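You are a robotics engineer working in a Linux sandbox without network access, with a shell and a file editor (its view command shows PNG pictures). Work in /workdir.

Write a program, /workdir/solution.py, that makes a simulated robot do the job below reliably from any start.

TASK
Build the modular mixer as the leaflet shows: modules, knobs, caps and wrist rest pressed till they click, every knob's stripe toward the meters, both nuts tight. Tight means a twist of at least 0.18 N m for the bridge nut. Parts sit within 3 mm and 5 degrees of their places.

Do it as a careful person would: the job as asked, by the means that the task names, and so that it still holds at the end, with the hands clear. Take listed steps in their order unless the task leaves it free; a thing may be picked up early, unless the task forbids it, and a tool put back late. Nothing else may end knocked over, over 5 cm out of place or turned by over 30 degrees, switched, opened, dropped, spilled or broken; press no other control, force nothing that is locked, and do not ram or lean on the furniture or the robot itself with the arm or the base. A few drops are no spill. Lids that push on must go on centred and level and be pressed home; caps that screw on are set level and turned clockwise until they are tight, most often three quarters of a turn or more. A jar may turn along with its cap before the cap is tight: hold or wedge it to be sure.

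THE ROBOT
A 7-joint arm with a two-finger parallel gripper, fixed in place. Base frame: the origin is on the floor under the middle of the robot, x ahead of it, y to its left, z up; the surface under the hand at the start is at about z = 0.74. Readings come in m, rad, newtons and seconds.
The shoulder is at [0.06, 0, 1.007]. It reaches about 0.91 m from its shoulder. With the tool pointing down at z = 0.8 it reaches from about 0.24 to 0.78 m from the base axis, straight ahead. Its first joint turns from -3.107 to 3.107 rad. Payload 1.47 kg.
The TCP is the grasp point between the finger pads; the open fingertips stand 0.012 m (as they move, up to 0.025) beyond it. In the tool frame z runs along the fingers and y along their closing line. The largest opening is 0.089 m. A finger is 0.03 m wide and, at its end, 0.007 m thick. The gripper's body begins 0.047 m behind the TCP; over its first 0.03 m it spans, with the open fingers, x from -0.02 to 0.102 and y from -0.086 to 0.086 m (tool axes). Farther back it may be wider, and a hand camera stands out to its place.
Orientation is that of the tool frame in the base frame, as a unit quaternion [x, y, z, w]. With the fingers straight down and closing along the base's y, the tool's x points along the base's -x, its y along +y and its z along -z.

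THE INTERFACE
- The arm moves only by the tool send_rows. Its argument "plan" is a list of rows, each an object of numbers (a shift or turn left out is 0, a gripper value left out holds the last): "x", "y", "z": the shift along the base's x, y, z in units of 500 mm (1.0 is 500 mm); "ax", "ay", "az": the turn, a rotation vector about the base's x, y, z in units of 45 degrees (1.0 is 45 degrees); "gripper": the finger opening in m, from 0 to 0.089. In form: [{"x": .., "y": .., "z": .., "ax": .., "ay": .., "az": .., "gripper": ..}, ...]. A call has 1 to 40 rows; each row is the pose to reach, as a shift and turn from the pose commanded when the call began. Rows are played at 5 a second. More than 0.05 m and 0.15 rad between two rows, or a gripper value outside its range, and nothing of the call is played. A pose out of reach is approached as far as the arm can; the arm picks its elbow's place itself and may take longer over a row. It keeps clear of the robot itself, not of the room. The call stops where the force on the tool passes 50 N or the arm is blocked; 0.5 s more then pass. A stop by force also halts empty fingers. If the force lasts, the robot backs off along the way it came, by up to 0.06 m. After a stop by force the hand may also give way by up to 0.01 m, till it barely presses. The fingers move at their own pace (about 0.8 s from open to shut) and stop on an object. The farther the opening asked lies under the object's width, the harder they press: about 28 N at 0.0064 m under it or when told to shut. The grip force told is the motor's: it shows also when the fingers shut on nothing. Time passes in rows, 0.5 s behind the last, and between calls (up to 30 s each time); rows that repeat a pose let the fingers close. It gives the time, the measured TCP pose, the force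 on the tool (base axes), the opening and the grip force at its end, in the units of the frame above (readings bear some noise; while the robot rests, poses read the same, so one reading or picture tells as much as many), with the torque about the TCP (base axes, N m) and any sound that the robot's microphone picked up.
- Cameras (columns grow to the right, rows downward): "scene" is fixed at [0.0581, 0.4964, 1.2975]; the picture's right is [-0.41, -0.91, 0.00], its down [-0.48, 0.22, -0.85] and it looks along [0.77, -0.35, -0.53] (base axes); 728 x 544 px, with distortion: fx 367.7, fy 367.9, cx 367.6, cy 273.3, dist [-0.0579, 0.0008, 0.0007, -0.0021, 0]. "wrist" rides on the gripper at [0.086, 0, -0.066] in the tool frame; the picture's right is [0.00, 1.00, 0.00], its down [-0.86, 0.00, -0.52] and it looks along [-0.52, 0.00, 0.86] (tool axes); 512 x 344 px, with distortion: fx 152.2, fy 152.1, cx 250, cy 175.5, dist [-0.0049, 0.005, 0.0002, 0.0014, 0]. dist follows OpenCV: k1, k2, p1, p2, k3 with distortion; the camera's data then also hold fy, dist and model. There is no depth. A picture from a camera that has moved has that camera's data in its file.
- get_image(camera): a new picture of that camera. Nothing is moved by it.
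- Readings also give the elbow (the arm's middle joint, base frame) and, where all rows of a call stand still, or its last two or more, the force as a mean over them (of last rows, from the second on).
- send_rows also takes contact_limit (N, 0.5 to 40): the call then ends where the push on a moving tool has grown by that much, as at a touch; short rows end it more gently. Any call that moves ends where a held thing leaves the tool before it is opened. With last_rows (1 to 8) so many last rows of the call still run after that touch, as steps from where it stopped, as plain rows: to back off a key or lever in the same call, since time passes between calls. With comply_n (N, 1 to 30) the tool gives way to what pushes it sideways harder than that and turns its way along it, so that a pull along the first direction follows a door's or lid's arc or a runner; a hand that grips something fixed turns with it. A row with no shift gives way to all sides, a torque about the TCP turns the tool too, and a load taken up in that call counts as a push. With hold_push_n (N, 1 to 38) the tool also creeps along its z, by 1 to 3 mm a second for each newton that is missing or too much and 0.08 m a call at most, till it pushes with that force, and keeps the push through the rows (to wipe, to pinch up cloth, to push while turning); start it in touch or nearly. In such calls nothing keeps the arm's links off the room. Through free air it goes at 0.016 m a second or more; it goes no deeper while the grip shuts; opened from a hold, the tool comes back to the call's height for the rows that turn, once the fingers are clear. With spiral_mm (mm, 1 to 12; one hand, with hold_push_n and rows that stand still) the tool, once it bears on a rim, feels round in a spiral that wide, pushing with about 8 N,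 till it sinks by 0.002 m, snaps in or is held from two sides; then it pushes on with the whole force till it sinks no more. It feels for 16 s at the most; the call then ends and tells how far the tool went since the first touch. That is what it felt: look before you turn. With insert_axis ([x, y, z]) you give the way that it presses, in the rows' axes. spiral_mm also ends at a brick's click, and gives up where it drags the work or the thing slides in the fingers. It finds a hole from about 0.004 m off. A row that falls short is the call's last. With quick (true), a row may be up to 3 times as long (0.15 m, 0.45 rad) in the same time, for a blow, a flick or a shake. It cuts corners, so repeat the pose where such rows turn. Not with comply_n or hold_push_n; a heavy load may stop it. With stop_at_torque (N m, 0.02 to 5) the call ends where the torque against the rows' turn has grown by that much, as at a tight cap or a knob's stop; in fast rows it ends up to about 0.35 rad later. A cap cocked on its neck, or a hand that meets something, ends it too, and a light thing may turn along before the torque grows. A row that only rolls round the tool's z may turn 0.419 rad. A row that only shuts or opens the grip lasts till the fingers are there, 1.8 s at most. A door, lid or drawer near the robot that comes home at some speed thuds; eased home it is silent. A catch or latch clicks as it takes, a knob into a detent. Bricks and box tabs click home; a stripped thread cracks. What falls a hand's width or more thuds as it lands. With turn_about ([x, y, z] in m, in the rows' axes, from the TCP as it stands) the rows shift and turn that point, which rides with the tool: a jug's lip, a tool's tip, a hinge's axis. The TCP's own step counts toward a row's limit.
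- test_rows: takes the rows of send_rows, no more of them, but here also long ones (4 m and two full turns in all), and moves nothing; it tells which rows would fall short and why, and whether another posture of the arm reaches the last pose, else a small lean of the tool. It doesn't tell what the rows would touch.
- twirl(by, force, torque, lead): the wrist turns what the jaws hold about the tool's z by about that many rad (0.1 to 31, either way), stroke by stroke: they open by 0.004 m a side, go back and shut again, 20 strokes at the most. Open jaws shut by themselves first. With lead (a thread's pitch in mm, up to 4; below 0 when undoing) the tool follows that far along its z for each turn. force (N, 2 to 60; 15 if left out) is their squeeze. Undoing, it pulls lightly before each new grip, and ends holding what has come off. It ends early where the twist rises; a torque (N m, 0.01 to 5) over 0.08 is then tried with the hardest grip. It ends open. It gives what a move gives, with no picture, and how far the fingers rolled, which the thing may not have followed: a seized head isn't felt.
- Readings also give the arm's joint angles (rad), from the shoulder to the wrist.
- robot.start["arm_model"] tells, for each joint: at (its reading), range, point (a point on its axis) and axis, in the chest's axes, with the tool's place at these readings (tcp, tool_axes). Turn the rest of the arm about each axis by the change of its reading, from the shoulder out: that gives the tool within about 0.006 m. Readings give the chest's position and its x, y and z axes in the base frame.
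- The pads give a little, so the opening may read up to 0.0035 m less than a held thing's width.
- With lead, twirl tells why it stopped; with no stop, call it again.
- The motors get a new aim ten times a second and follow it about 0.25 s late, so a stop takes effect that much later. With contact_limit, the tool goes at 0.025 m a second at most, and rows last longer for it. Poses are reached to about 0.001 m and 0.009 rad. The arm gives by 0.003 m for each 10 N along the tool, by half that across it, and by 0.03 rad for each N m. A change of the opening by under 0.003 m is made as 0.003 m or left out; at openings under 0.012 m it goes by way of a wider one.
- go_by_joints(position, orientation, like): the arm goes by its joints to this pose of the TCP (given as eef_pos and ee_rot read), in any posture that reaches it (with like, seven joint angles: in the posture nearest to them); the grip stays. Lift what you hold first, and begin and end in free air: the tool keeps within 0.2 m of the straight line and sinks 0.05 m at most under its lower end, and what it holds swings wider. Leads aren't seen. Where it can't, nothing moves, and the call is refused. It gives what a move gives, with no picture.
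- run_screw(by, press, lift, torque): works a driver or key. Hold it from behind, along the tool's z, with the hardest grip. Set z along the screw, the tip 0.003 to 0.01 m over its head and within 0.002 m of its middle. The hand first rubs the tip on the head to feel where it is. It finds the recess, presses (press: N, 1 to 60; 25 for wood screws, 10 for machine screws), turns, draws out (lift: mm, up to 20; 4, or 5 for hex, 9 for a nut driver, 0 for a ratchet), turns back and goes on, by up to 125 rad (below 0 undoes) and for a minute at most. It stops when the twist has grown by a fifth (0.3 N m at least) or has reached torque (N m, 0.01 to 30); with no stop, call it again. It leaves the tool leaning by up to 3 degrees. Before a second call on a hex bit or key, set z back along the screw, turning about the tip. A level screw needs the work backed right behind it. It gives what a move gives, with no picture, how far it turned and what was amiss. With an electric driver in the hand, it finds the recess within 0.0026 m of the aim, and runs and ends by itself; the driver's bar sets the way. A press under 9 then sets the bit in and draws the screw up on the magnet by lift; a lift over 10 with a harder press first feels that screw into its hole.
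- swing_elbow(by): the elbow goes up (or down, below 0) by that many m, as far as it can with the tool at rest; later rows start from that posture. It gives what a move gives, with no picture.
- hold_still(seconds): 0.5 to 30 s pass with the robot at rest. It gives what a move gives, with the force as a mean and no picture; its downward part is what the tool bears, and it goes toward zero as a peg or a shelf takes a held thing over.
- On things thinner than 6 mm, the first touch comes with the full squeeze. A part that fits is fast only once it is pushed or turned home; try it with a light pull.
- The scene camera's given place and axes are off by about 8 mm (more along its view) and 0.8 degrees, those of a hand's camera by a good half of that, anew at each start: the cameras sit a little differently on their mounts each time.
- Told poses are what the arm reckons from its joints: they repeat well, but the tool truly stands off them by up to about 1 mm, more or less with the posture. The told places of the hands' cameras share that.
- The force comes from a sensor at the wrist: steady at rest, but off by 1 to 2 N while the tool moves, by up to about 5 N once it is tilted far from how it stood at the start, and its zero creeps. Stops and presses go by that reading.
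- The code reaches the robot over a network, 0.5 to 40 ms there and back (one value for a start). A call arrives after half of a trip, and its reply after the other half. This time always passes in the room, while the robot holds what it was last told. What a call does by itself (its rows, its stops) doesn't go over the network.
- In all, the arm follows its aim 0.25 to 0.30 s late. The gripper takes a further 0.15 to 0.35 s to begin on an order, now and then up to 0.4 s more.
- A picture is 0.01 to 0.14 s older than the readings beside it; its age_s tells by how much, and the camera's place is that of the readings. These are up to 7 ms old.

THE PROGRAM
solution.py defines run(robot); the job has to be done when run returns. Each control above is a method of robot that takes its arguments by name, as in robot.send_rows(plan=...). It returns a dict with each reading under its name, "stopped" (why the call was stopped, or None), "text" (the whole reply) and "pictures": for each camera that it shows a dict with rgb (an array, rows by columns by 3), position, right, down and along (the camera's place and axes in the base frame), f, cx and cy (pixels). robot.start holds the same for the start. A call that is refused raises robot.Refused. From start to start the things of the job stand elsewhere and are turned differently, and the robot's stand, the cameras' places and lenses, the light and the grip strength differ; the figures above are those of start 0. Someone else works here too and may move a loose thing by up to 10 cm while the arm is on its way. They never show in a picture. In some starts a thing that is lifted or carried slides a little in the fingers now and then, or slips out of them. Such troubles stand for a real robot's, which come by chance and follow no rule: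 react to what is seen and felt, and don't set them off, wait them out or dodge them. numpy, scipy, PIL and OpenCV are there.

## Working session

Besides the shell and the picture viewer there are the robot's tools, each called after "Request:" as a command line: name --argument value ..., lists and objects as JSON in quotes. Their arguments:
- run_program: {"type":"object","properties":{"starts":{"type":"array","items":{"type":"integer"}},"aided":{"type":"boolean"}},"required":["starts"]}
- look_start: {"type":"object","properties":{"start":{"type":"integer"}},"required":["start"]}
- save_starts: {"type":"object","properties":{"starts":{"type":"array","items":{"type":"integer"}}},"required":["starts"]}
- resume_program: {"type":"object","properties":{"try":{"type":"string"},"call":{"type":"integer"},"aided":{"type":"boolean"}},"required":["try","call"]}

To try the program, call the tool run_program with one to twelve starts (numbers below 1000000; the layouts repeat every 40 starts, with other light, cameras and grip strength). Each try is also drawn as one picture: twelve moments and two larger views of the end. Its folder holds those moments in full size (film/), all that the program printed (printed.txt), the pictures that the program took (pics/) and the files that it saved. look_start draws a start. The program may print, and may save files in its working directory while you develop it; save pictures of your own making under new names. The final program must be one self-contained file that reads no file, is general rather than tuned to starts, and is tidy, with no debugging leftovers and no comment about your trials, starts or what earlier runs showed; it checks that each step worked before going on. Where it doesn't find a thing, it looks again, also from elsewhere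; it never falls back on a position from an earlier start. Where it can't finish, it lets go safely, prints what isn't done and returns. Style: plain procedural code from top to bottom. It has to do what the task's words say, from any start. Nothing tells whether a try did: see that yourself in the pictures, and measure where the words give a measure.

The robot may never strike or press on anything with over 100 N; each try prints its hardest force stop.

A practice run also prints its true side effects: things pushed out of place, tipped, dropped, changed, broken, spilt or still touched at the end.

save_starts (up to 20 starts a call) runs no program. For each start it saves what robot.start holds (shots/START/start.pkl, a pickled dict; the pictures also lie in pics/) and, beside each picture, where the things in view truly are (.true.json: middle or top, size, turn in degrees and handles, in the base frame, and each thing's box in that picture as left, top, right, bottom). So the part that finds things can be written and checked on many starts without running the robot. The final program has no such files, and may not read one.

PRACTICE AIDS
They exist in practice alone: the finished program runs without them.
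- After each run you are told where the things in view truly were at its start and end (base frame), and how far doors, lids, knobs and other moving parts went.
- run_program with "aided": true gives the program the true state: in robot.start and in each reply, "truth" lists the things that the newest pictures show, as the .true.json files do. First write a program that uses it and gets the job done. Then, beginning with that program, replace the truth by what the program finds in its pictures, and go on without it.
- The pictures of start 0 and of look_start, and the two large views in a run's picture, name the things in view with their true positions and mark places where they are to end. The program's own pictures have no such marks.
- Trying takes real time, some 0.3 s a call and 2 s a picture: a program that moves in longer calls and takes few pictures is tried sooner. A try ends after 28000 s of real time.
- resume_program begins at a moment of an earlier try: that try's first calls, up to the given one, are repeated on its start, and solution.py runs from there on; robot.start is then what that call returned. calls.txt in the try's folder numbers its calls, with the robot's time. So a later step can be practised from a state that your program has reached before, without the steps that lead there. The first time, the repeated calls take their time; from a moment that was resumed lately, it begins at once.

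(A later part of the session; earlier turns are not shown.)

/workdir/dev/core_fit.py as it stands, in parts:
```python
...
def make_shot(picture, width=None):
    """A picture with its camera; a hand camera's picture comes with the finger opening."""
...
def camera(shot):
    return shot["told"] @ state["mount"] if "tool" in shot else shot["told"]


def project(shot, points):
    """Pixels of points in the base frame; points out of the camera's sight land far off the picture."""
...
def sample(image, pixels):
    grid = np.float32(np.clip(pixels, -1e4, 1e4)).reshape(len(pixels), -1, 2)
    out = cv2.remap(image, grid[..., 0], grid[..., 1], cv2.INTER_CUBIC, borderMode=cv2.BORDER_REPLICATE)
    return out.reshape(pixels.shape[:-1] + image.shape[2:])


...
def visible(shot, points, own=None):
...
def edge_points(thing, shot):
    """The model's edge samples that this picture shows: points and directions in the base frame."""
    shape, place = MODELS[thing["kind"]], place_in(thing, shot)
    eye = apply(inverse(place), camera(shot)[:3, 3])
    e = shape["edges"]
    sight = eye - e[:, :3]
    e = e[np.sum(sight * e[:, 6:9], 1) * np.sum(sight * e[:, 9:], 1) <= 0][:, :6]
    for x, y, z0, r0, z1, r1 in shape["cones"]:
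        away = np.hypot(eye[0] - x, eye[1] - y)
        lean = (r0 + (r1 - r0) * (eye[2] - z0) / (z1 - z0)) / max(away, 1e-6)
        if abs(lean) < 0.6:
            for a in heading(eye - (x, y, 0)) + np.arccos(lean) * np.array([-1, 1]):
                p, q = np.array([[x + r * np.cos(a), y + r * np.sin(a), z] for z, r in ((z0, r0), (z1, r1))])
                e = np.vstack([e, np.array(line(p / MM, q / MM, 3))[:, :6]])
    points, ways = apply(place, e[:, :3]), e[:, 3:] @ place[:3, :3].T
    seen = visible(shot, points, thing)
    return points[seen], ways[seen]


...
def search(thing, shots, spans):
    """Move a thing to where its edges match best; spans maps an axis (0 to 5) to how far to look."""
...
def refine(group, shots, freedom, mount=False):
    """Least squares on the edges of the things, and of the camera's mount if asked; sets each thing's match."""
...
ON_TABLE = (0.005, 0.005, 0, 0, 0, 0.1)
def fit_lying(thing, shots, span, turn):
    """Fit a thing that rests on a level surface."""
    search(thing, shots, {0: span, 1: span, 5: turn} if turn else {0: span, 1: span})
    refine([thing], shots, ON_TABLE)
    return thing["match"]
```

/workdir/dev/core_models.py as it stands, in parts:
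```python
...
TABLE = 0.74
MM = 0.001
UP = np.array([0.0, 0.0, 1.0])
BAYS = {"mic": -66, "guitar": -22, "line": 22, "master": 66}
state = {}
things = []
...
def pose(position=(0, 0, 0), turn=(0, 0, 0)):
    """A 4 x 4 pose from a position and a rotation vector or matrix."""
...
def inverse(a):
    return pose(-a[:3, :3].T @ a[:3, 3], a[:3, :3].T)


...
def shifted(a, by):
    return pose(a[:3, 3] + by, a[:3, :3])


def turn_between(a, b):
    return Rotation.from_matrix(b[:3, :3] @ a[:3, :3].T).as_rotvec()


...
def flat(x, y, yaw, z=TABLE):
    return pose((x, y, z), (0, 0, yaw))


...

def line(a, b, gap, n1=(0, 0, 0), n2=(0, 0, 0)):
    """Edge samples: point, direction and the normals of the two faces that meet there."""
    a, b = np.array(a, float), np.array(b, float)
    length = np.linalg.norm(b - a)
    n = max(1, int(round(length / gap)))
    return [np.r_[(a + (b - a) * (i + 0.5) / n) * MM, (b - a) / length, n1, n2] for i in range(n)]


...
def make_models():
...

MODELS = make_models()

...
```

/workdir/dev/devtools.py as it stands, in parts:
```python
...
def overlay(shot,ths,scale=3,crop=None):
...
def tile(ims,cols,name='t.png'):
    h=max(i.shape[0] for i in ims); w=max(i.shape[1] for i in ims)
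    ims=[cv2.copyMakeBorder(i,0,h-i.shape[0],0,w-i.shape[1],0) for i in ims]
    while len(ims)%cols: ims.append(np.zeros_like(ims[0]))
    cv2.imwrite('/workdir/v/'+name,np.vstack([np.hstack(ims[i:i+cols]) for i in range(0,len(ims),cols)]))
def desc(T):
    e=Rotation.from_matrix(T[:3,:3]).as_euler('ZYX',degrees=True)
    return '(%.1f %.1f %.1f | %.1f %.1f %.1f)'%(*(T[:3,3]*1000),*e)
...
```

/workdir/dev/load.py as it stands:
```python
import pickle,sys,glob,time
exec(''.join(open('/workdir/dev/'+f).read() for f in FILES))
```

```bash
cd /workdir; cat > dev/core_cal.py <<'EOF'


def calibrate(frame, shots):
    """Find how the camera sits on the hand from pictures of the frame, taken with the hand turned all ways."""
    for span in (0.009, 0.003):
        start, rows, shifts, turns = frame["pose"], [], [], []
        for shot in shots:
            search(frame, [shot], {0: span, 1: span, 2: span, 5: 3 * span})
            rows.append(np.hstack([np.eye(3)[:, :2], -camera(shot)[:3, :3]]))
            shifts.append(frame["pose"][:3, 3] - start[:3, 3])
            turns.append(turn_between(start, frame["pose"]))
            frame["pose"] = start
        step = np.linalg.lstsq(np.vstack(rows), np.concatenate(shifts), rcond=None)[0]
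        frame["pose"] = shifted(start, np.r_[step[:2], 0]) @ pose(turn=np.median(turns, 0))
        state["mount"] = state["mount"] @ pose(step[2:])
    for _ in range(2):
        refine([frame], shots, ON_TABLE, mount=True)
EOF
cat > dev/data.py <<'EOF'
STARTS=(0,9,16,19,35,63,71,94)
def load(k,run='012'):
    d=pickle.load(open(f'/workdir/runs/{run}_start{k}/survey.pkl','rb'))
    return [make_shot(p['pictures']['wrist'],p['width']) for p in d['pics']],d['truth']
EOF
cat > dev/c1.py <<'EOF'
FILES=['core_models.py','core_fit.py','core_cal.py','devtools.py','data.py']
exec(open('/workdir/dev/load.py').read())
rng=np.random.default_rng(0); M={}
for k in STARTS:
    shots,tr=load(k); f=[t for t in tr if 'frame' in t['name']][0]
    for rep in range(2):
        state['mount']=np.eye(4); t0=time.time()
        fr={'kind':'frame','pose':flat(*(np.array(f['centre'][:2])+rng.uniform(-.005,.005,2)),np.radians(f['yaw']+rng.uniform(-1,1)))}; things[:]=[fr]
        calibrate(fr,shots[8:])
        a=desc(state['mount'])
        m4=fr['match']
        refine([fr],shots,ON_TABLE,mount=True)
        print(k,a,desc(state['mount']),desc(inverse(flat(*f['centre'][:2],np.radians(f['yaw'])))@fr['pose']),'%.2f %.2f %.1fs'%(m4,fr['match'],time.time()-t0))
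    M[k]=state['mount']
pickle.dump(M,open('/workdir/dev/mounts.pkl','wb'))
EOF
python3 dev/c1.py
```

```text
0 (5.3 0.1 -4.9 | 0.4 0.1 -0.2) (5.6 1.2 -4.6 | -0.1 0.2 0.1) (1.1 -1.4 -0.0 | -0.5 0.0 0.0) 0.81 0.64 0.5s
0 (5.3 0.0 -4.9 | 0.4 0.0 -0.2) (5.6 1.2 -4.6 | -0.1 0.2 0.1) (1.1 -1.4 -0.0 | -0.5 0.0 0.0) 0.81 0.64 0.5s
9 (-1.3 2.8 -1.2 | 0.1 -0.1 -0.1) (-1.2 3.8 -1.1 | 0.3 -0.2 0.1) (-0.7 -0.6 -0.0 | -0.3 0.0 0.0) 0.79 0.72 0.4s
9 (-1.3 2.8 -1.2 | 0.1 -0.1 -0.1) (-1.2 3.8 -1.1 | 0.3 -0.2 0.1) (-0.7 -0.6 -0.0 | -0.3 0.0 0.0) 0.79 0.72 0.4s
16 (1.7 1.5 1.3 | -0.1 0.0 0.1) (1.7 1.9 1.2 | 0.2 -0.1 0.2) (0.1 0.1 -0.0 | 0.3 -0.0 0.0) 0.91 0.85 0.5s
16 (1.7 1.5 1.3 | -0.1 0.0 0.1) (1.7 1.9 1.2 | 0.2 -0.1 0.2) (0.1 0.1 -0.0 | 0.3 -0.0 0.0) 0.91 0.85 0.5s
19 (-1.1 -0.3 9.2 | -0.3 -0.5 -0.5) (-0.9 0.3 9.3 | -0.5 -0.5 -0.3) (0.8 -0.0 0.0 | -0.1 -0.0 0.0) 0.85 0.79 0.4s
19 (-1.1 -0.3 9.2 | -0.3 -0.5 -0.5) (-0.9 0.3 9.3 | -0.5 -0.5 -0.3) (0.8 -0.0 0.0 | -0.1 -0.0 0.0) 0.85 0.79 0.4s
35 (3.1 0.8 -3.0 | 0.1 0.2 -0.3) (3.1 1.8 -2.9 | 0.1 0.1 -0.0) (1.8 0.0 0.0 | 0.3 0.0 0.0) 0.85 0.77 0.4s
35 (3.1 0.8 -3.0 | 0.1 0.2 -0.3) (3.1 1.8 -2.9 | 0.1 0.1 -0.0) (1.8 0.0 0.0 | 0.3 0.0 0.0) 0.85 0.77 0.4s
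63 (0.6 2.8 9.0 | -0.2 -0.1 -0.7) (-0.8 2.9 9.0 | 0.3 0.0 -0.6) (0.8 -0.3 -0.0 | -0.0 0.0 0.0) 0.76 0.72 0.5s
63 (0.6 2.8 9.0 | -0.2 -0.1 -0.6) (-0.8 2.9 9.0 | 0.3 0.0 -0.6) (0.8 -0.3 -0.0 | -0.0 0.0 0.0) 0.76 0.72 0.5s
71 (1.7 -1.0 4.1 | -0.3 0.2 -0.9) (1.6 0.3 4.2 | -0.0 0.1 -0.6) (0.5 -1.0 -0.0 | 0.0 -0.0 0.0) 0.87 0.80 0.5s
71 (1.7 -1.0 4.1 | -0.3 0.2 -0.9) (1.6 0.3 4.2 | -0.0 0.1 -0.6) (0.5 -1.0 -0.0 | 0.0 -0.0 0.0) 0.87 0.80 0.5s
94 (-1.9 -2.0 6.7 | -0.4 -0.5 0.4) (-2.2 -1.0 7.0 | -0.4 -0.5 0.6) (0.3 1.5 0.0 | 1.1 -0.0 -0.0) 0.40 0.42 0.5s
94 (-2.9 -1.5 8.8 | 0.4 0.6 -0.4) (-4.4 -0.9 9.3 | 0.5 1.0 -0.3) (0.2 -0.4 0.0 | 0.2 -0.0 0.0) 0.50 0.49 0.5s
```

```bash
cd /workdir; sed -i 's/for span in (0.009, 0.003):/for span in (0.016, 0.006, 0.003):/; s/5: 3 \* span}/5: 2 * span}/' dev/core_cal.py; python3 dev/c1.py | awk 'NR%2==0 || /^94/'; cat > dev/c2.py <<'EOF'
FILES=['core_models.py','core_fit.py','core_cal.py','devtools.py','data.py']
exec(open('/workdir/dev/load.py').read())
M=pickle.load(open('/workdir/dev/mounts.pkl','rb'))
ims=[]
for k in (9,63,19):
    shots,tr=load(k); state['mount']=M[k]; things[:]=[]
    for z in (0.014,0.038):
        xs,ys=np.meshgrid(np.arange(0.95,0.2,-0.0015),np.arange(0.72,-0.62,-0.0015),indexing='ij')
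        P=np.stack([xs,ys,np.full_like(xs,TABLE+z)],-1)
        acc=0;ws=0
        for s in shots[:8]:
            u=project(s,P); v=visible(s,P[::6,::6].reshape(-1,3)).reshape(P[::6,::6].shape[:2])
            v=cv2.resize(cv2.erode(np.uint8(v),np.ones((3,3))),xs.shape[::-1],interpolation=cv2.INTER_NEAREST)
            d=camera(s)[:3,3]-P; w=v*(d[...,2]/np.linalg.norm(d,axis=2))**12
            acc=acc+sample(s['rgb'],u)*w[...,None]; ws=ws+w
        ims.append(np.uint8(np.clip(acc/np.maximum(ws,1e-9)[...,None],0,255))[...,::-1].copy())
tile(ims,2)
EOF
python3 dev/c2.py
```

```text
0 (5.3 0.1 -4.9 | 0.4 0.1 -0.2) (5.6 1.2 -4.6 | -0.1 0.2 0.1) (1.1 -1.4 -0.0 | -0.5 0.0 0.0) 0.81 0.64 0.9s
9 (-1.3 2.8 -1.2 | 0.1 -0.1 -0.1) (-1.2 3.8 -1.1 | 0.3 -0.2 0.1) (-0.7 -0.6 -0.0 | -0.3 0.0 0.0) 0.79 0.72 0.9s
16 (1.7 1.5 1.3 | -0.1 0.0 0.1) (1.7 1.9 1.2 | 0.2 -0.1 0.2) (0.1 0.1 -0.0 | 0.3 -0.0 0.0) 0.91 0.85 0.8s
19 (-1.1 -0.3 9.2 | -0.3 -0.5 -0.5) (-0.9 0.3 9.3 | -0.5 -0.5 -0.3) (0.8 -0.0 0.0 | -0.1 -0.0 0.0) 0.85 0.79 0.8s
35 (3.1 0.8 -3.0 | 0.1 0.2 -0.3) (3.1 1.9 -2.9 | 0.1 0.1 -0.0) (1.8 0.0 0.0 | 0.3 0.0 0.0) 0.85 0.77 0.9s
63 (0.6 2.7 8.9 | -0.2 -0.1 -0.7) (-0.8 2.9 9.0 | 0.3 0.0 -0.6) (0.8 -0.3 -0.0 | 0.0 0.0 0.0) 0.76 0.72 0.9s
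71 (1.7 -1.0 4.1 | -0.3 0.2 -0.9) (1.6 0.3 4.2 | -0.0 0.1 -0.6) (0.5 -1.0 -0.0 | 0.0 -0.0 0.0) 0.87 0.80 0.9s
94 (-5.0 -2.4 15.9 | -0.1 0.2 -0.4) (-4.7 -2.0 16.0 | -0.1 0.1 -0.3) (0.3 0.8 0.0 | 0.5 -0.0 0.0) 0.89 0.83 0.9s
94 (-5.0 -2.4 15.9 | -0.1 0.2 -0.4) (-4.7 -2.0 16.0 | -0.1 0.1 -0.3) (0.3 0.8 0.0 | 0.5 -0.0 0.0) 0.89 0.83 0.9s
```

View /workdir/v/t.png

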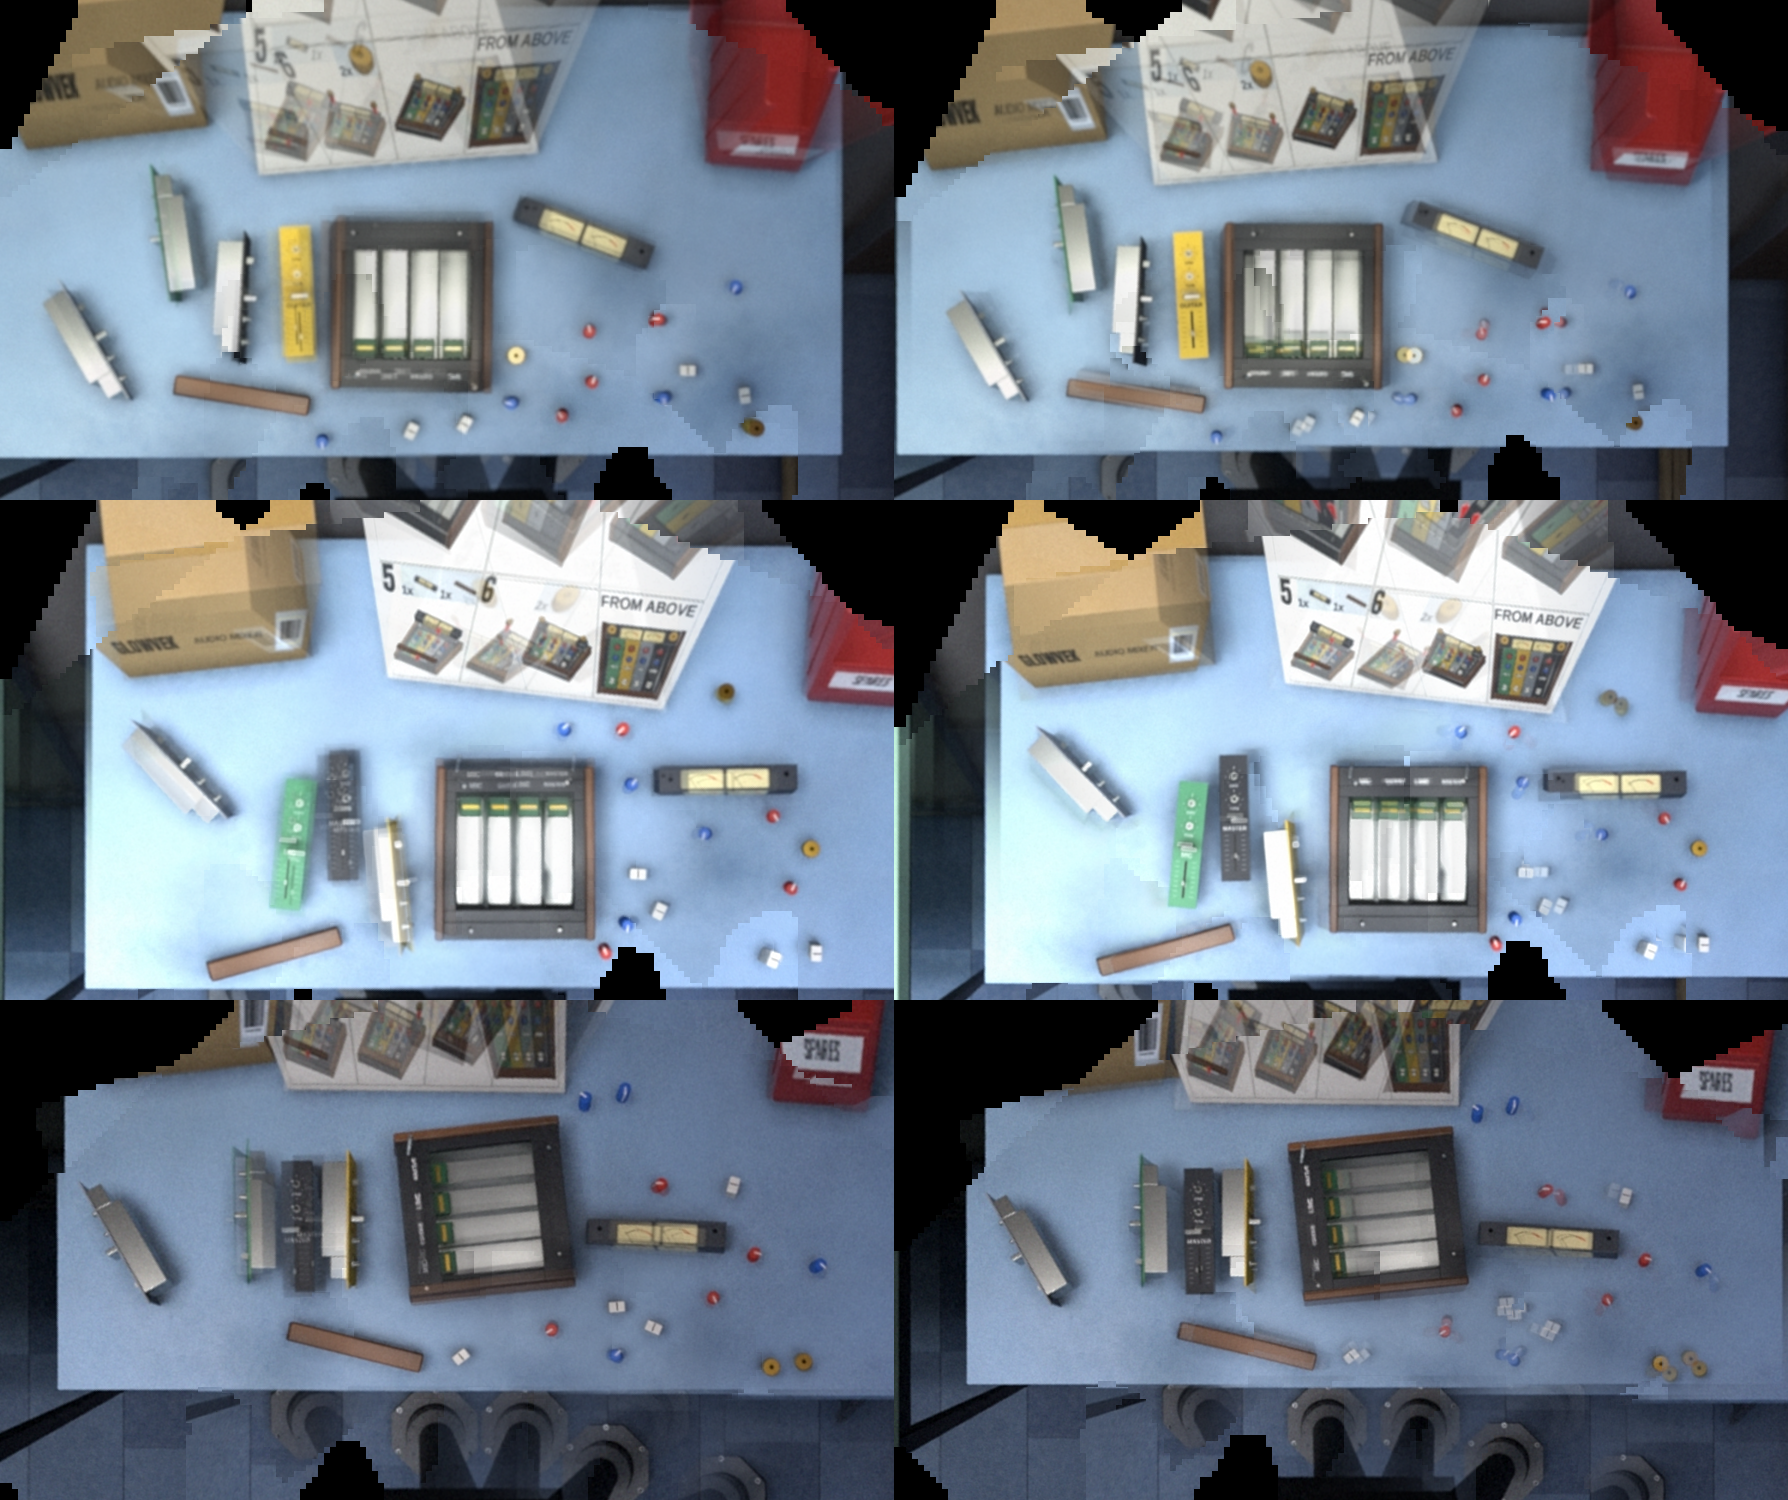

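```bash
cd /workdir
cat > dev/c3.py <<'EOF'
FILES=['core_models.py','core_fit.py','devtools.py']
exec(open('/workdir/dev/load.py').read())
state['mount']=pose((-0.0001,-0.0008,-0.0053),(0.002,0.0055,0.0035))
ims=[]
for run,n,p in (('010','n1a',(0.571,-0.165,0.75)),('010','bra',(0.571,-0.165,0.75)),('010','brb',(0.571,-0.165,0.75)),('010','n1b',(0.571,-0.165,0.80)),('010','n1t2',(0.584,-0.088,0.825)),('010','n1f',(0.584,-0.088,0.825)),('009','c0a',(0.571,-0.165,0.75)),('009','k0a',(0.571,-0.165,0.75)),('009','k2a',(0.571,-0.165,0.75)),('009','c1a',(0.305,0,0.75)),('009','c0a',(0.625,-0.23,0.75)),('010','ref',(0.37,-0.1,0.8))):
    d=pickle.load(open(f'/workdir/runs/{run}_start6/{n}.pkl','rb')); s=make_shot(d['pictures']['wrist'],d['width'])
    u=project(s,np.array([p]))[0]
    im=cv2.getRectSubPix(d['pictures']['wrist']['rgb'],(56,56),tuple(map(float,u)))
    ims.append(cv2.resize((255*(im/255.)**0.7).astype(np.uint8),None,fx=7,fy=7,interpolation=cv2.INTER_CUBIC)[...,::-1].copy())
tile(ims,4)
EOF
python3 dev/c3.py
```

```text
(no output)
```

View /workdir/v/t.png

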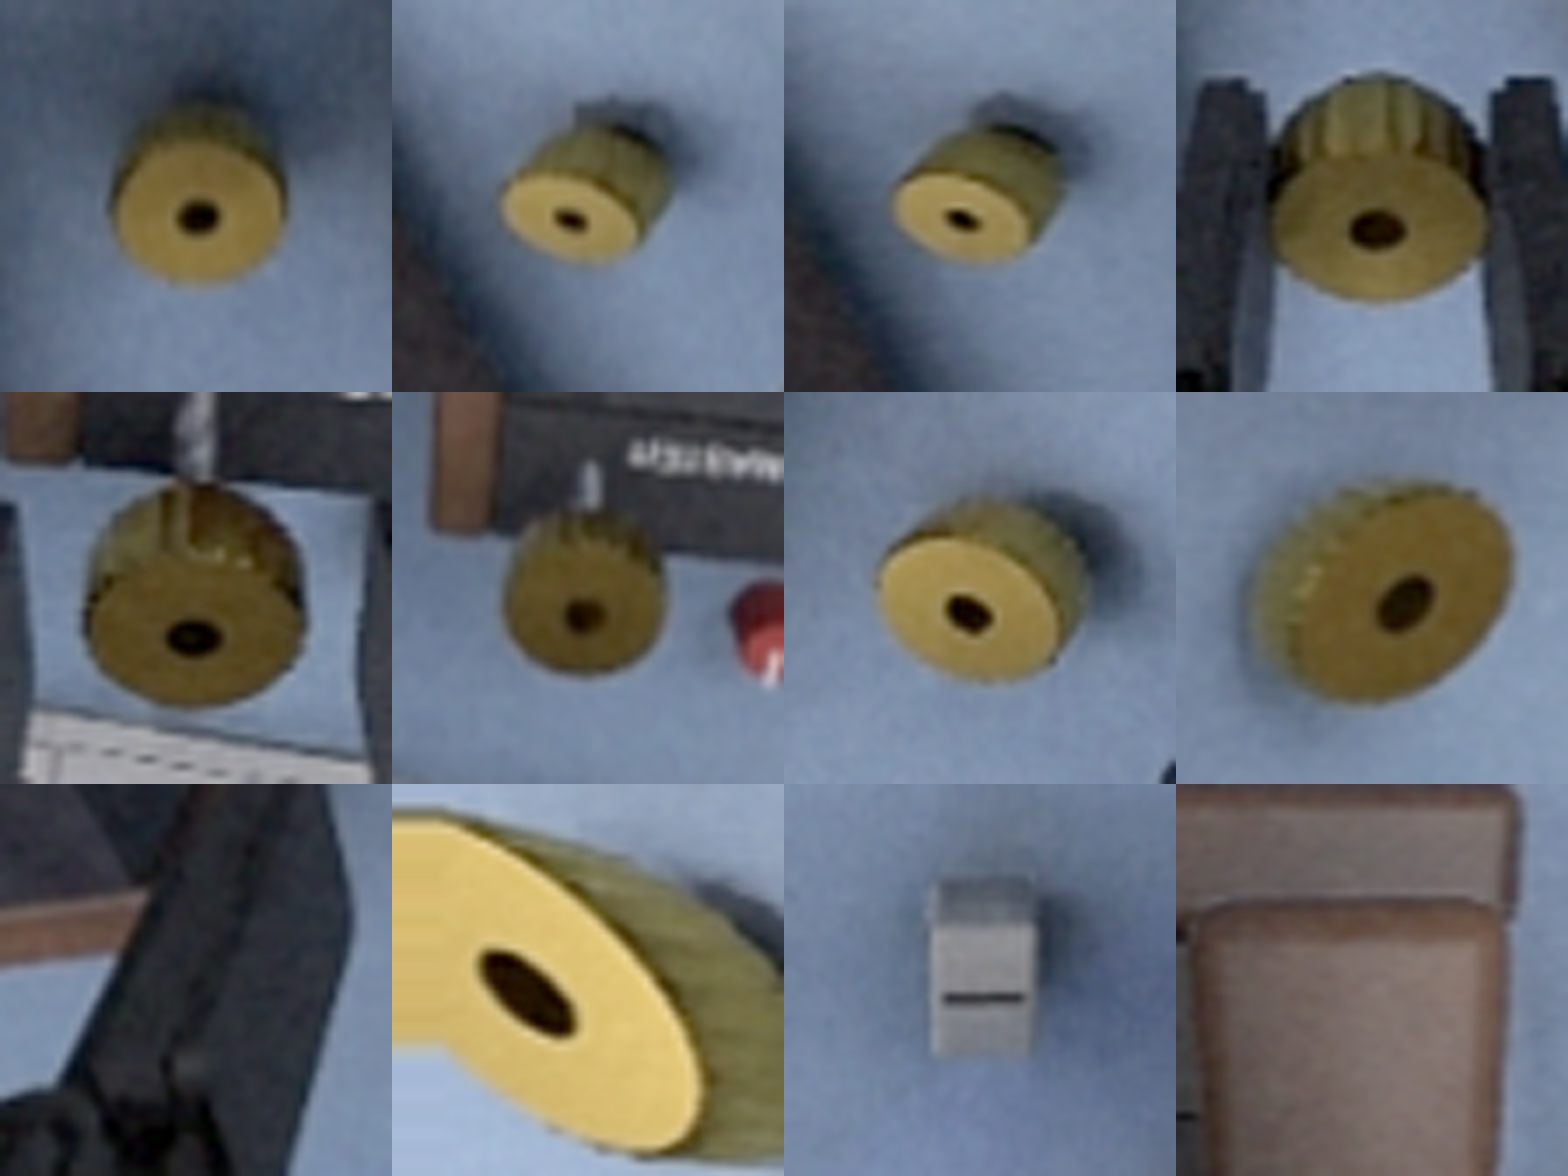

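```bash
cd /workdir/dev; python3 - <<'EOF'
s=open('core_models.py').read()
a=s.index("def line(a, b"); b=s.index("MODELS = make_models()")
new='''def line(a, b, gap, n1=(0, 0, 0), n2=(0, 0, 0), rounding=0.0):
    """Edge samples: point, direction, the normals of the two faces that meet there, and the edge's radius."""
    a, b = np.array(a, float), np.array(b, float)
    length = np.linalg.norm(b - a)
    n = max(1, int(round(length / gap)))
    return [np.r_[(a + (b - a) * (i + 0.5) / n) * MM, (b - a) / length, n1, n2, rounding * MM] for i in range(n)]


def outline(x0, x1, y0, y1, z, gap):
    c = [(x0, y0, z), (x1, y0, z), (x1, y1, z), (x0, y1, z)]
    return sum((line(c[i - 1], c[i], gap) for i in range(4)), [])


def box_edges(box, gap, rounding=0.0):
    out, eye = [], np.eye(3)
    inner = np.array(box) + rounding * np.array([1, -1, 1, -1, 1, -1])
    for i, j, k in ((0, 1, 2), (1, 2, 0), (2, 0, 1)):
        for sj, sk in ((0, 0), (0, 1), (1, 0), (1, 1)):
            a = eye[j] * inner[2 * j + sj] + eye[k] * inner[2 * k + sk]
            if box[2 * i + 1] - box[2 * i] > 4:
                out += line(a + eye[i] * (inner[2 * i] + 1), a + eye[i] * (inner[2 * i + 1] - 1),
                            gap, eye[j] * (2 * sj - 1), eye[k] * (2 * sk - 1), rounding)
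    return out


def circle(count):
    return [np.array([np.cos(a), np.sin(a), 0]) for a in np.arange(count) * 2 * np.pi / count]


def ring(x, y, z, radius, count, face=0):
    return [np.r_[(np.array([x, y, z]) + radius * r) * MM, np.cross(UP, r), face * UP, abs(face) * r, 0]
            for r in circle(count)]


def mark(points, beside, normal):
    """Samples of a mark: a point on it, a step across it to either side, its face's normal."""
    return [np.r_[np.array(p) * MM, np.array(beside) * MM, normal] for p in points]


def hole(x, y, z, face, beside):
    return sum((mark([(x, y, z)], beside * r, face * UP) for r in circle(12)[:6]), [])


def model(boxes, edges, cones=(), hides=None, marks=(), pinches=()):
    """boxes: the solid; cones: (x, y, z0, r0, z1, r1) whose flanks show as edges;
    pinches: (centre, closing axis, width, how far the fingertips may pass the centre, from most to least)."""
    boxes = np.array(boxes, float) * MM
    low, high = boxes[:, 0::2].min(0), boxes[:, 1::2].max(0)
    corners = np.array([[b[i], b[2 + j], b[4 + k]] for b in boxes for i in (0, 1) for j in (0, 1) for k in (0, 1)])
    return {"boxes": boxes, "hides": boxes if hides is None else np.array(hides, float) * MM, "corners": corners,
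            "edges": np.array(edges), "cones": np.array(cones, float).reshape(-1, 6) * MM,
            "marks": np.array(marks).reshape(-1, 9), "middle": (low + high) / 2, "half": (high - low) / 2,
            "pinches": [(np.array(c) * MM, np.array(a, float), w * MM, np.array(d) * MM) for c, a, w, d in pinches]}


def frame_model():
    walls = [(-116.5, -89.5, -123, 123, 0, 41), (89.5, 116.5, -123, 123, 0, 41),
             (-116.5, -105, -123, 123, 0, 45), (105, 116.5, -123, 123, 0, 45),
             (-105, 105, -122, -83, 0, 41), (-105, 105, 79, 122, 0, 41),
             (-105, 105, -122, -97.5, 0, 45), (-105, 105, 93.5, 122, 0, 45), (-105, 105, -122, 122, 0, 6)]
    walls += [(x - 1, x + 1, -83, 79, 0, 37) for x in (-44, 0, 44)]
    edges = []
    for s in (-1, 1):
        walls += [(s * 88 - 3, s * 88 + 3, 103, 109, 45, 85), (s * 70 - 2.5, s * 70 + 2.5, -109.5, -104.5, 45, 53)]
        edges += line((s * 116.5, -117, 44.1), (s * 116.5, 117, 44.1), 7, UP, (s, 0, 0))
        edges += line((s * 116.5, -117, 0.7), (s * 116.5, 117, 0.7), 10, -UP, (s, 0, 0))
        edges += line((-102, s * 121.6, 0), (102, s * 121.6, 0), 10, -UP, (0, s, 0))
        edges += line((s * 105, -120, 45), (s * 105, -99, 45), 4) + line((s * 105, 95, 45), (s * 105, 120, 45), 4)
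        edges += line((-102, s * 121.6, 45), (102, s * 121.6, 45), 6, UP, (0, s, 0))
        edges += line((s * 89.5, -78, 41), (s * 89.5, 75, 41), 7)
        edges += line((-85, s * 81 - 2, 41), (85, s * 81 - 2, 41), 7)
    for x in BAYS.values():
        edges += outline(x - 12, x + 12, 60.5, 65.7, 19, 6)
    return model(walls, edges, [(s * 88, 106.7, 50, 2.7, 82, 2.7) for s in (-1, 1)])


def module_model():
    plate, tab = (-21.4, 21.4, -94.6, 94.6, 34.2, 37), (-11.8, 11.8, -6, 0, 37, 56.5)
    stem = (-1.5, 1.5, -62, -54, 37, 47)
    cans = [(-19.9, 19.9, -79.3, 50, 0.2, 34), (-19.9, 19.9, 50, 79.3, 12.6, 34)]
    edges = box_edges(plate, 4) + box_edges(tab, 3) + box_edges(stem, 3) + box_edges(cans[0], 6) + box_edges(cans[1], 5)
    edges += outline(-1.8, 1.8, -80, -25, 37, 6) + ring(0, 62, 38, 5.3, 10) + ring(0, 28, 38, 5.3, 10)
    return model([plate, tab, stem, *cans] + [(-2.5, 2.5, y - 2.5, y + 2.5, 37, 49) for y in (28, 62)], edges,
                 [(0, y, 40, 2.5, 48, 2.5) for y in (28, 62)],
                 pinches=[((0, -3, 55), (0, 1, 0), 8, (15, 12, 9, 6, 3)), ((0, -3, 50), (1, 0, 0), 24, (10, 7, 4, 1)),
                          ((0, -30, 18.6), (0, 0, 1), 37, (4, 0, -4))])


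def bridge_model():
    body = (-103.7, 103.7, -17.8, 17.8, 0, 30)
    edges, dials = box_edges(body, 5), []
    for s in (-1, 1):
        edges += outline(s * 32.3 - 30.2, s * 32.3 + 30.2, -15.3, 10.8, 30, 5) + ring(s * 87.5, 3.5, 30, 3.7, 10)
        edges += ring(s * 87.5, 3.5, 0, 3.7, 10)
        dials += mark([(0, y, 30) for y in (-11, -5, 1, 7)], (s * 9, 0, 0), UP)
        dials += mark([(0, -17.8, z) for z in (7, 12, 18, 23)], (s * 9, 0, 0), (0, -1, 0))
    return model([body], edges, marks=dials, pinches=[((0, 0, 15), (0, 1, 0), 36, (3, 0, -3, -6)),
                                                      ((0, 0, 15), (0, 0, 1), 30, (3, 0, -3, -6))])


def rest_model():
    body = (-104, 104, -15, 15, 0, 18)
    return model([body], box_edges(body, 3.5, 3.0), hides=[(-103, 103, -14, 14, 1, 17)],
                 marks=hole(-70, 0, 0, -1, 6) + hole(70, 0, 0, -1, 6),
                 pinches=[((0, 0, 9), (0, 1, 0), 30, (5, 2, -1, -4)), ((0, 0, 9), (0, 0, 1), 18, (5, 2, -1, -4))])


def knob_model():
    edges = ring(0, 0, 17.8, 8.1, 24) + ring(0, 0, 0, 9.5, 20, -1)
    edges += line((-1.2, 0.5, 18), (-1.2, 8.5, 18), 1) + line((1.2, 0.5, 18), (1.2, 8.5, 18), 1)
    return model([(-9.2, 9.2, -9.2, 9.2, 0, 18)], edges, [(0, 0, 1, 9.5, 16, 8.7)], [(-6, 6, -6, 6, 0, 18)],
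                 hole(0, 0, 0, -1, 6.5), [((0, 0, 9), r, 18.7, (5, 2, 0, -2, -4)) for r in circle(16)[:8]])


def cap_model():
    body = (-8, 8, -12, 12, 0, 16)
    return model([body], box_edges(body, 2, 1.5) + outline(-6, 6, -1, 1, 16, 2), hides=[(-7.5, 7.5, -11.5, 11.5, 0, 16)],
                 marks=mark([(x, 0, 16) for x in (-5, -3, -1, 1, 3, 5)], (0, 4, 0), UP)
                 + mark([(0, y, 0) for y in (-2.5, -1.5, -0.5, 0.5, 1.5, 2.5)], (4.5, 0, 0), -UP),
                 pinches=[((0, 0, 8), axis, width, (4, 2, 0, -2, -4)) for axis, width in zip(np.eye(3), (16, 24, 16))])


def nut_model():
    edges = ring(0, 0, 16, 12.2, 28) + ring(0, 0, 16, 3, 12) + ring(0, 0, 5, 12.4, 28, -1) + ring(0, 0, 0, 3, 12)
    return model([(-12.6, 12.6, -12.6, 12.6, 5, 16), (-7, 7, -7, 7, 0, 5)], edges, [(0, 0, 6, 12.5, 15, 12.5)],
                 [(-8.7, 8.7, -8.7, 8.7, 5, 16), (-5, 5, -5, 5, 0, 5)], hole(0, 0, 16, 1, 8),
                 [((0, 0, 10.5), r, 26, (5, 2, 0, -2)) for r in circle(16)[:8]])


'''
s=s[:a]+new+'''MODELS = {"frame": frame_model(), "module": module_model(), "bridge": bridge_model(), "rest": rest_model(),
          "knob": knob_model(), "cap": cap_model(), "nut": nut_model()}'''+s[b+len("MODELS = make_models()"):]
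open('core_models.py','w').write(s)
s=open('core_fit.py').read()
s=s.replace("""    e = e[np.sum(sight * e[:, 6:9], 1) * np.sum(sight * e[:, 9:], 1) <= 0][:, :6]
""","""    rim = np.cross(e[:, 3:6], sight)
    rim *= (np.sign(np.sum(rim * (e[:, 6:9] + e[:, 9:12]), 1)) * e[:, 12] / (np.linalg.norm(rim, axis=1) + 1e-9))[:, None]
    e = np.hstack([e[:, :3] + rim, e[:, 3:6]])[np.sum(sight * e[:, 6:9], 1) * np.sum(sight * e[:, 9:12], 1) <= 0]
""")
open('core_fit.py','w').write(s)
EOF
cat > c4.py <<'EOF'
FILES=['core_models.py','core_fit.py','devtools.py']
exec(open('/workdir/dev/load.py').read())
state['mount']=pose((-0.0001,-0.0008,-0.0053),(0.002,0.0055,0.0035))
def L(run,n):
    d=pickle.load(open(f'/workdir/runs/{run}_start6/{n}.pkl','rb')); return make_shot(d['pictures']['wrist'],d['width'])
ims=[]
t={'kind':'rest','pose':flat(0.356,0.442,np.radians(-80.3))}; things[:]=[t]
s=L('010','rea'); print(fit_lying(t,[s],0.003,0.03),desc(t['pose'])); ims.append(overlay(s,[t],4,(600,1000)))
t['grip']=inverse(pose((0.3551-.0009,0.4433,0.7692+.0005),s['tool'][:3,:3]))@t['pose']
for n in ('reb','rec','red'):
    s=L('010',n); g=t['grip'].copy(); refine([t],[s],(0.002,0.002,0.002,0.02,0.03,0.03)); print(desc(t['grip']),t['match'])
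ims.append(overlay(s,[t],4,(600,1000)))
del t['grip']; t['pose']=flat(0.3705,0,-np.pi/2,0.793); s=L('010','ref'); refine([t],[s],(0.002,0.002,0.002,0.02,0.03,0.03)); print(desc(t['pose']),t['match']); ims.append(overlay(s,[t],4,(600,1000)))
t={'kind':'nut','pose':flat(0.571,-0.165,0)}; things[:]=[t]; prs=[]
for run,n in (('010','n1a'),('010','bra'),('010','brb'),('009','c0a'),('009','k0a'),('009','k0b'),('009','k2c'),('009','k2f')):
    s=L(run,n); print(n,fit_lying(t,[s],0.003,0),desc(t['pose'])); prs.append((dict(t),s))
    if n in('n1a','bra','k0a'): ims.append(overlay(s,[t],10,(600,500)))
things[:]=[]
tile(ims,3)
EOF
python3 c4.py
```

```text
0.7981861869961189 (357.4 443.1 740.0 | -80.3 0.0 0.0)
(0.5 -2.6 27.8 | -0.4 -1.4 -179.7) 0.4312187537453256
(0.5 -2.6 27.2 | -0.6 -2.4 -179.6) 0.460466172268523
(0.4 -2.4 24.9 | -0.6 -4.3 -179.6) 0.5928766881513777
(371.5 -0.8 789.7 | -89.7 0.3 0.0) 0.8389245282027794
n1a 0.8013499079943635 (571.3 -165.3 740.0 | 0.0 -0.0 -0.0)
bra 0.8771446626541264 (571.0 -165.5 740.0 | -0.0 -0.0 -0.0)
brb 0.8645653425423024 (570.9 -165.7 740.0 | -0.0 -0.0 -0.0)
c0a 0.8620817864629398 (571.4 -166.3 740.0 | -0.0 -0.0 -0.0)
k0a 0.736179167505409 (571.6 -165.8 740.0 | -0.0 -0.0 -0.0)
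k0b 0.734501783651372 (571.5 -165.8 740.0 | 0.0 -0.0 0.0)
k2c 0.8294854177325183 (571.6 -165.4 740.0 | 0.0 -0.0 0.0)
k2f 0.8182412418007725 (571.7 -165.2 740.0 | 0.0 -0.0 0.0)
```

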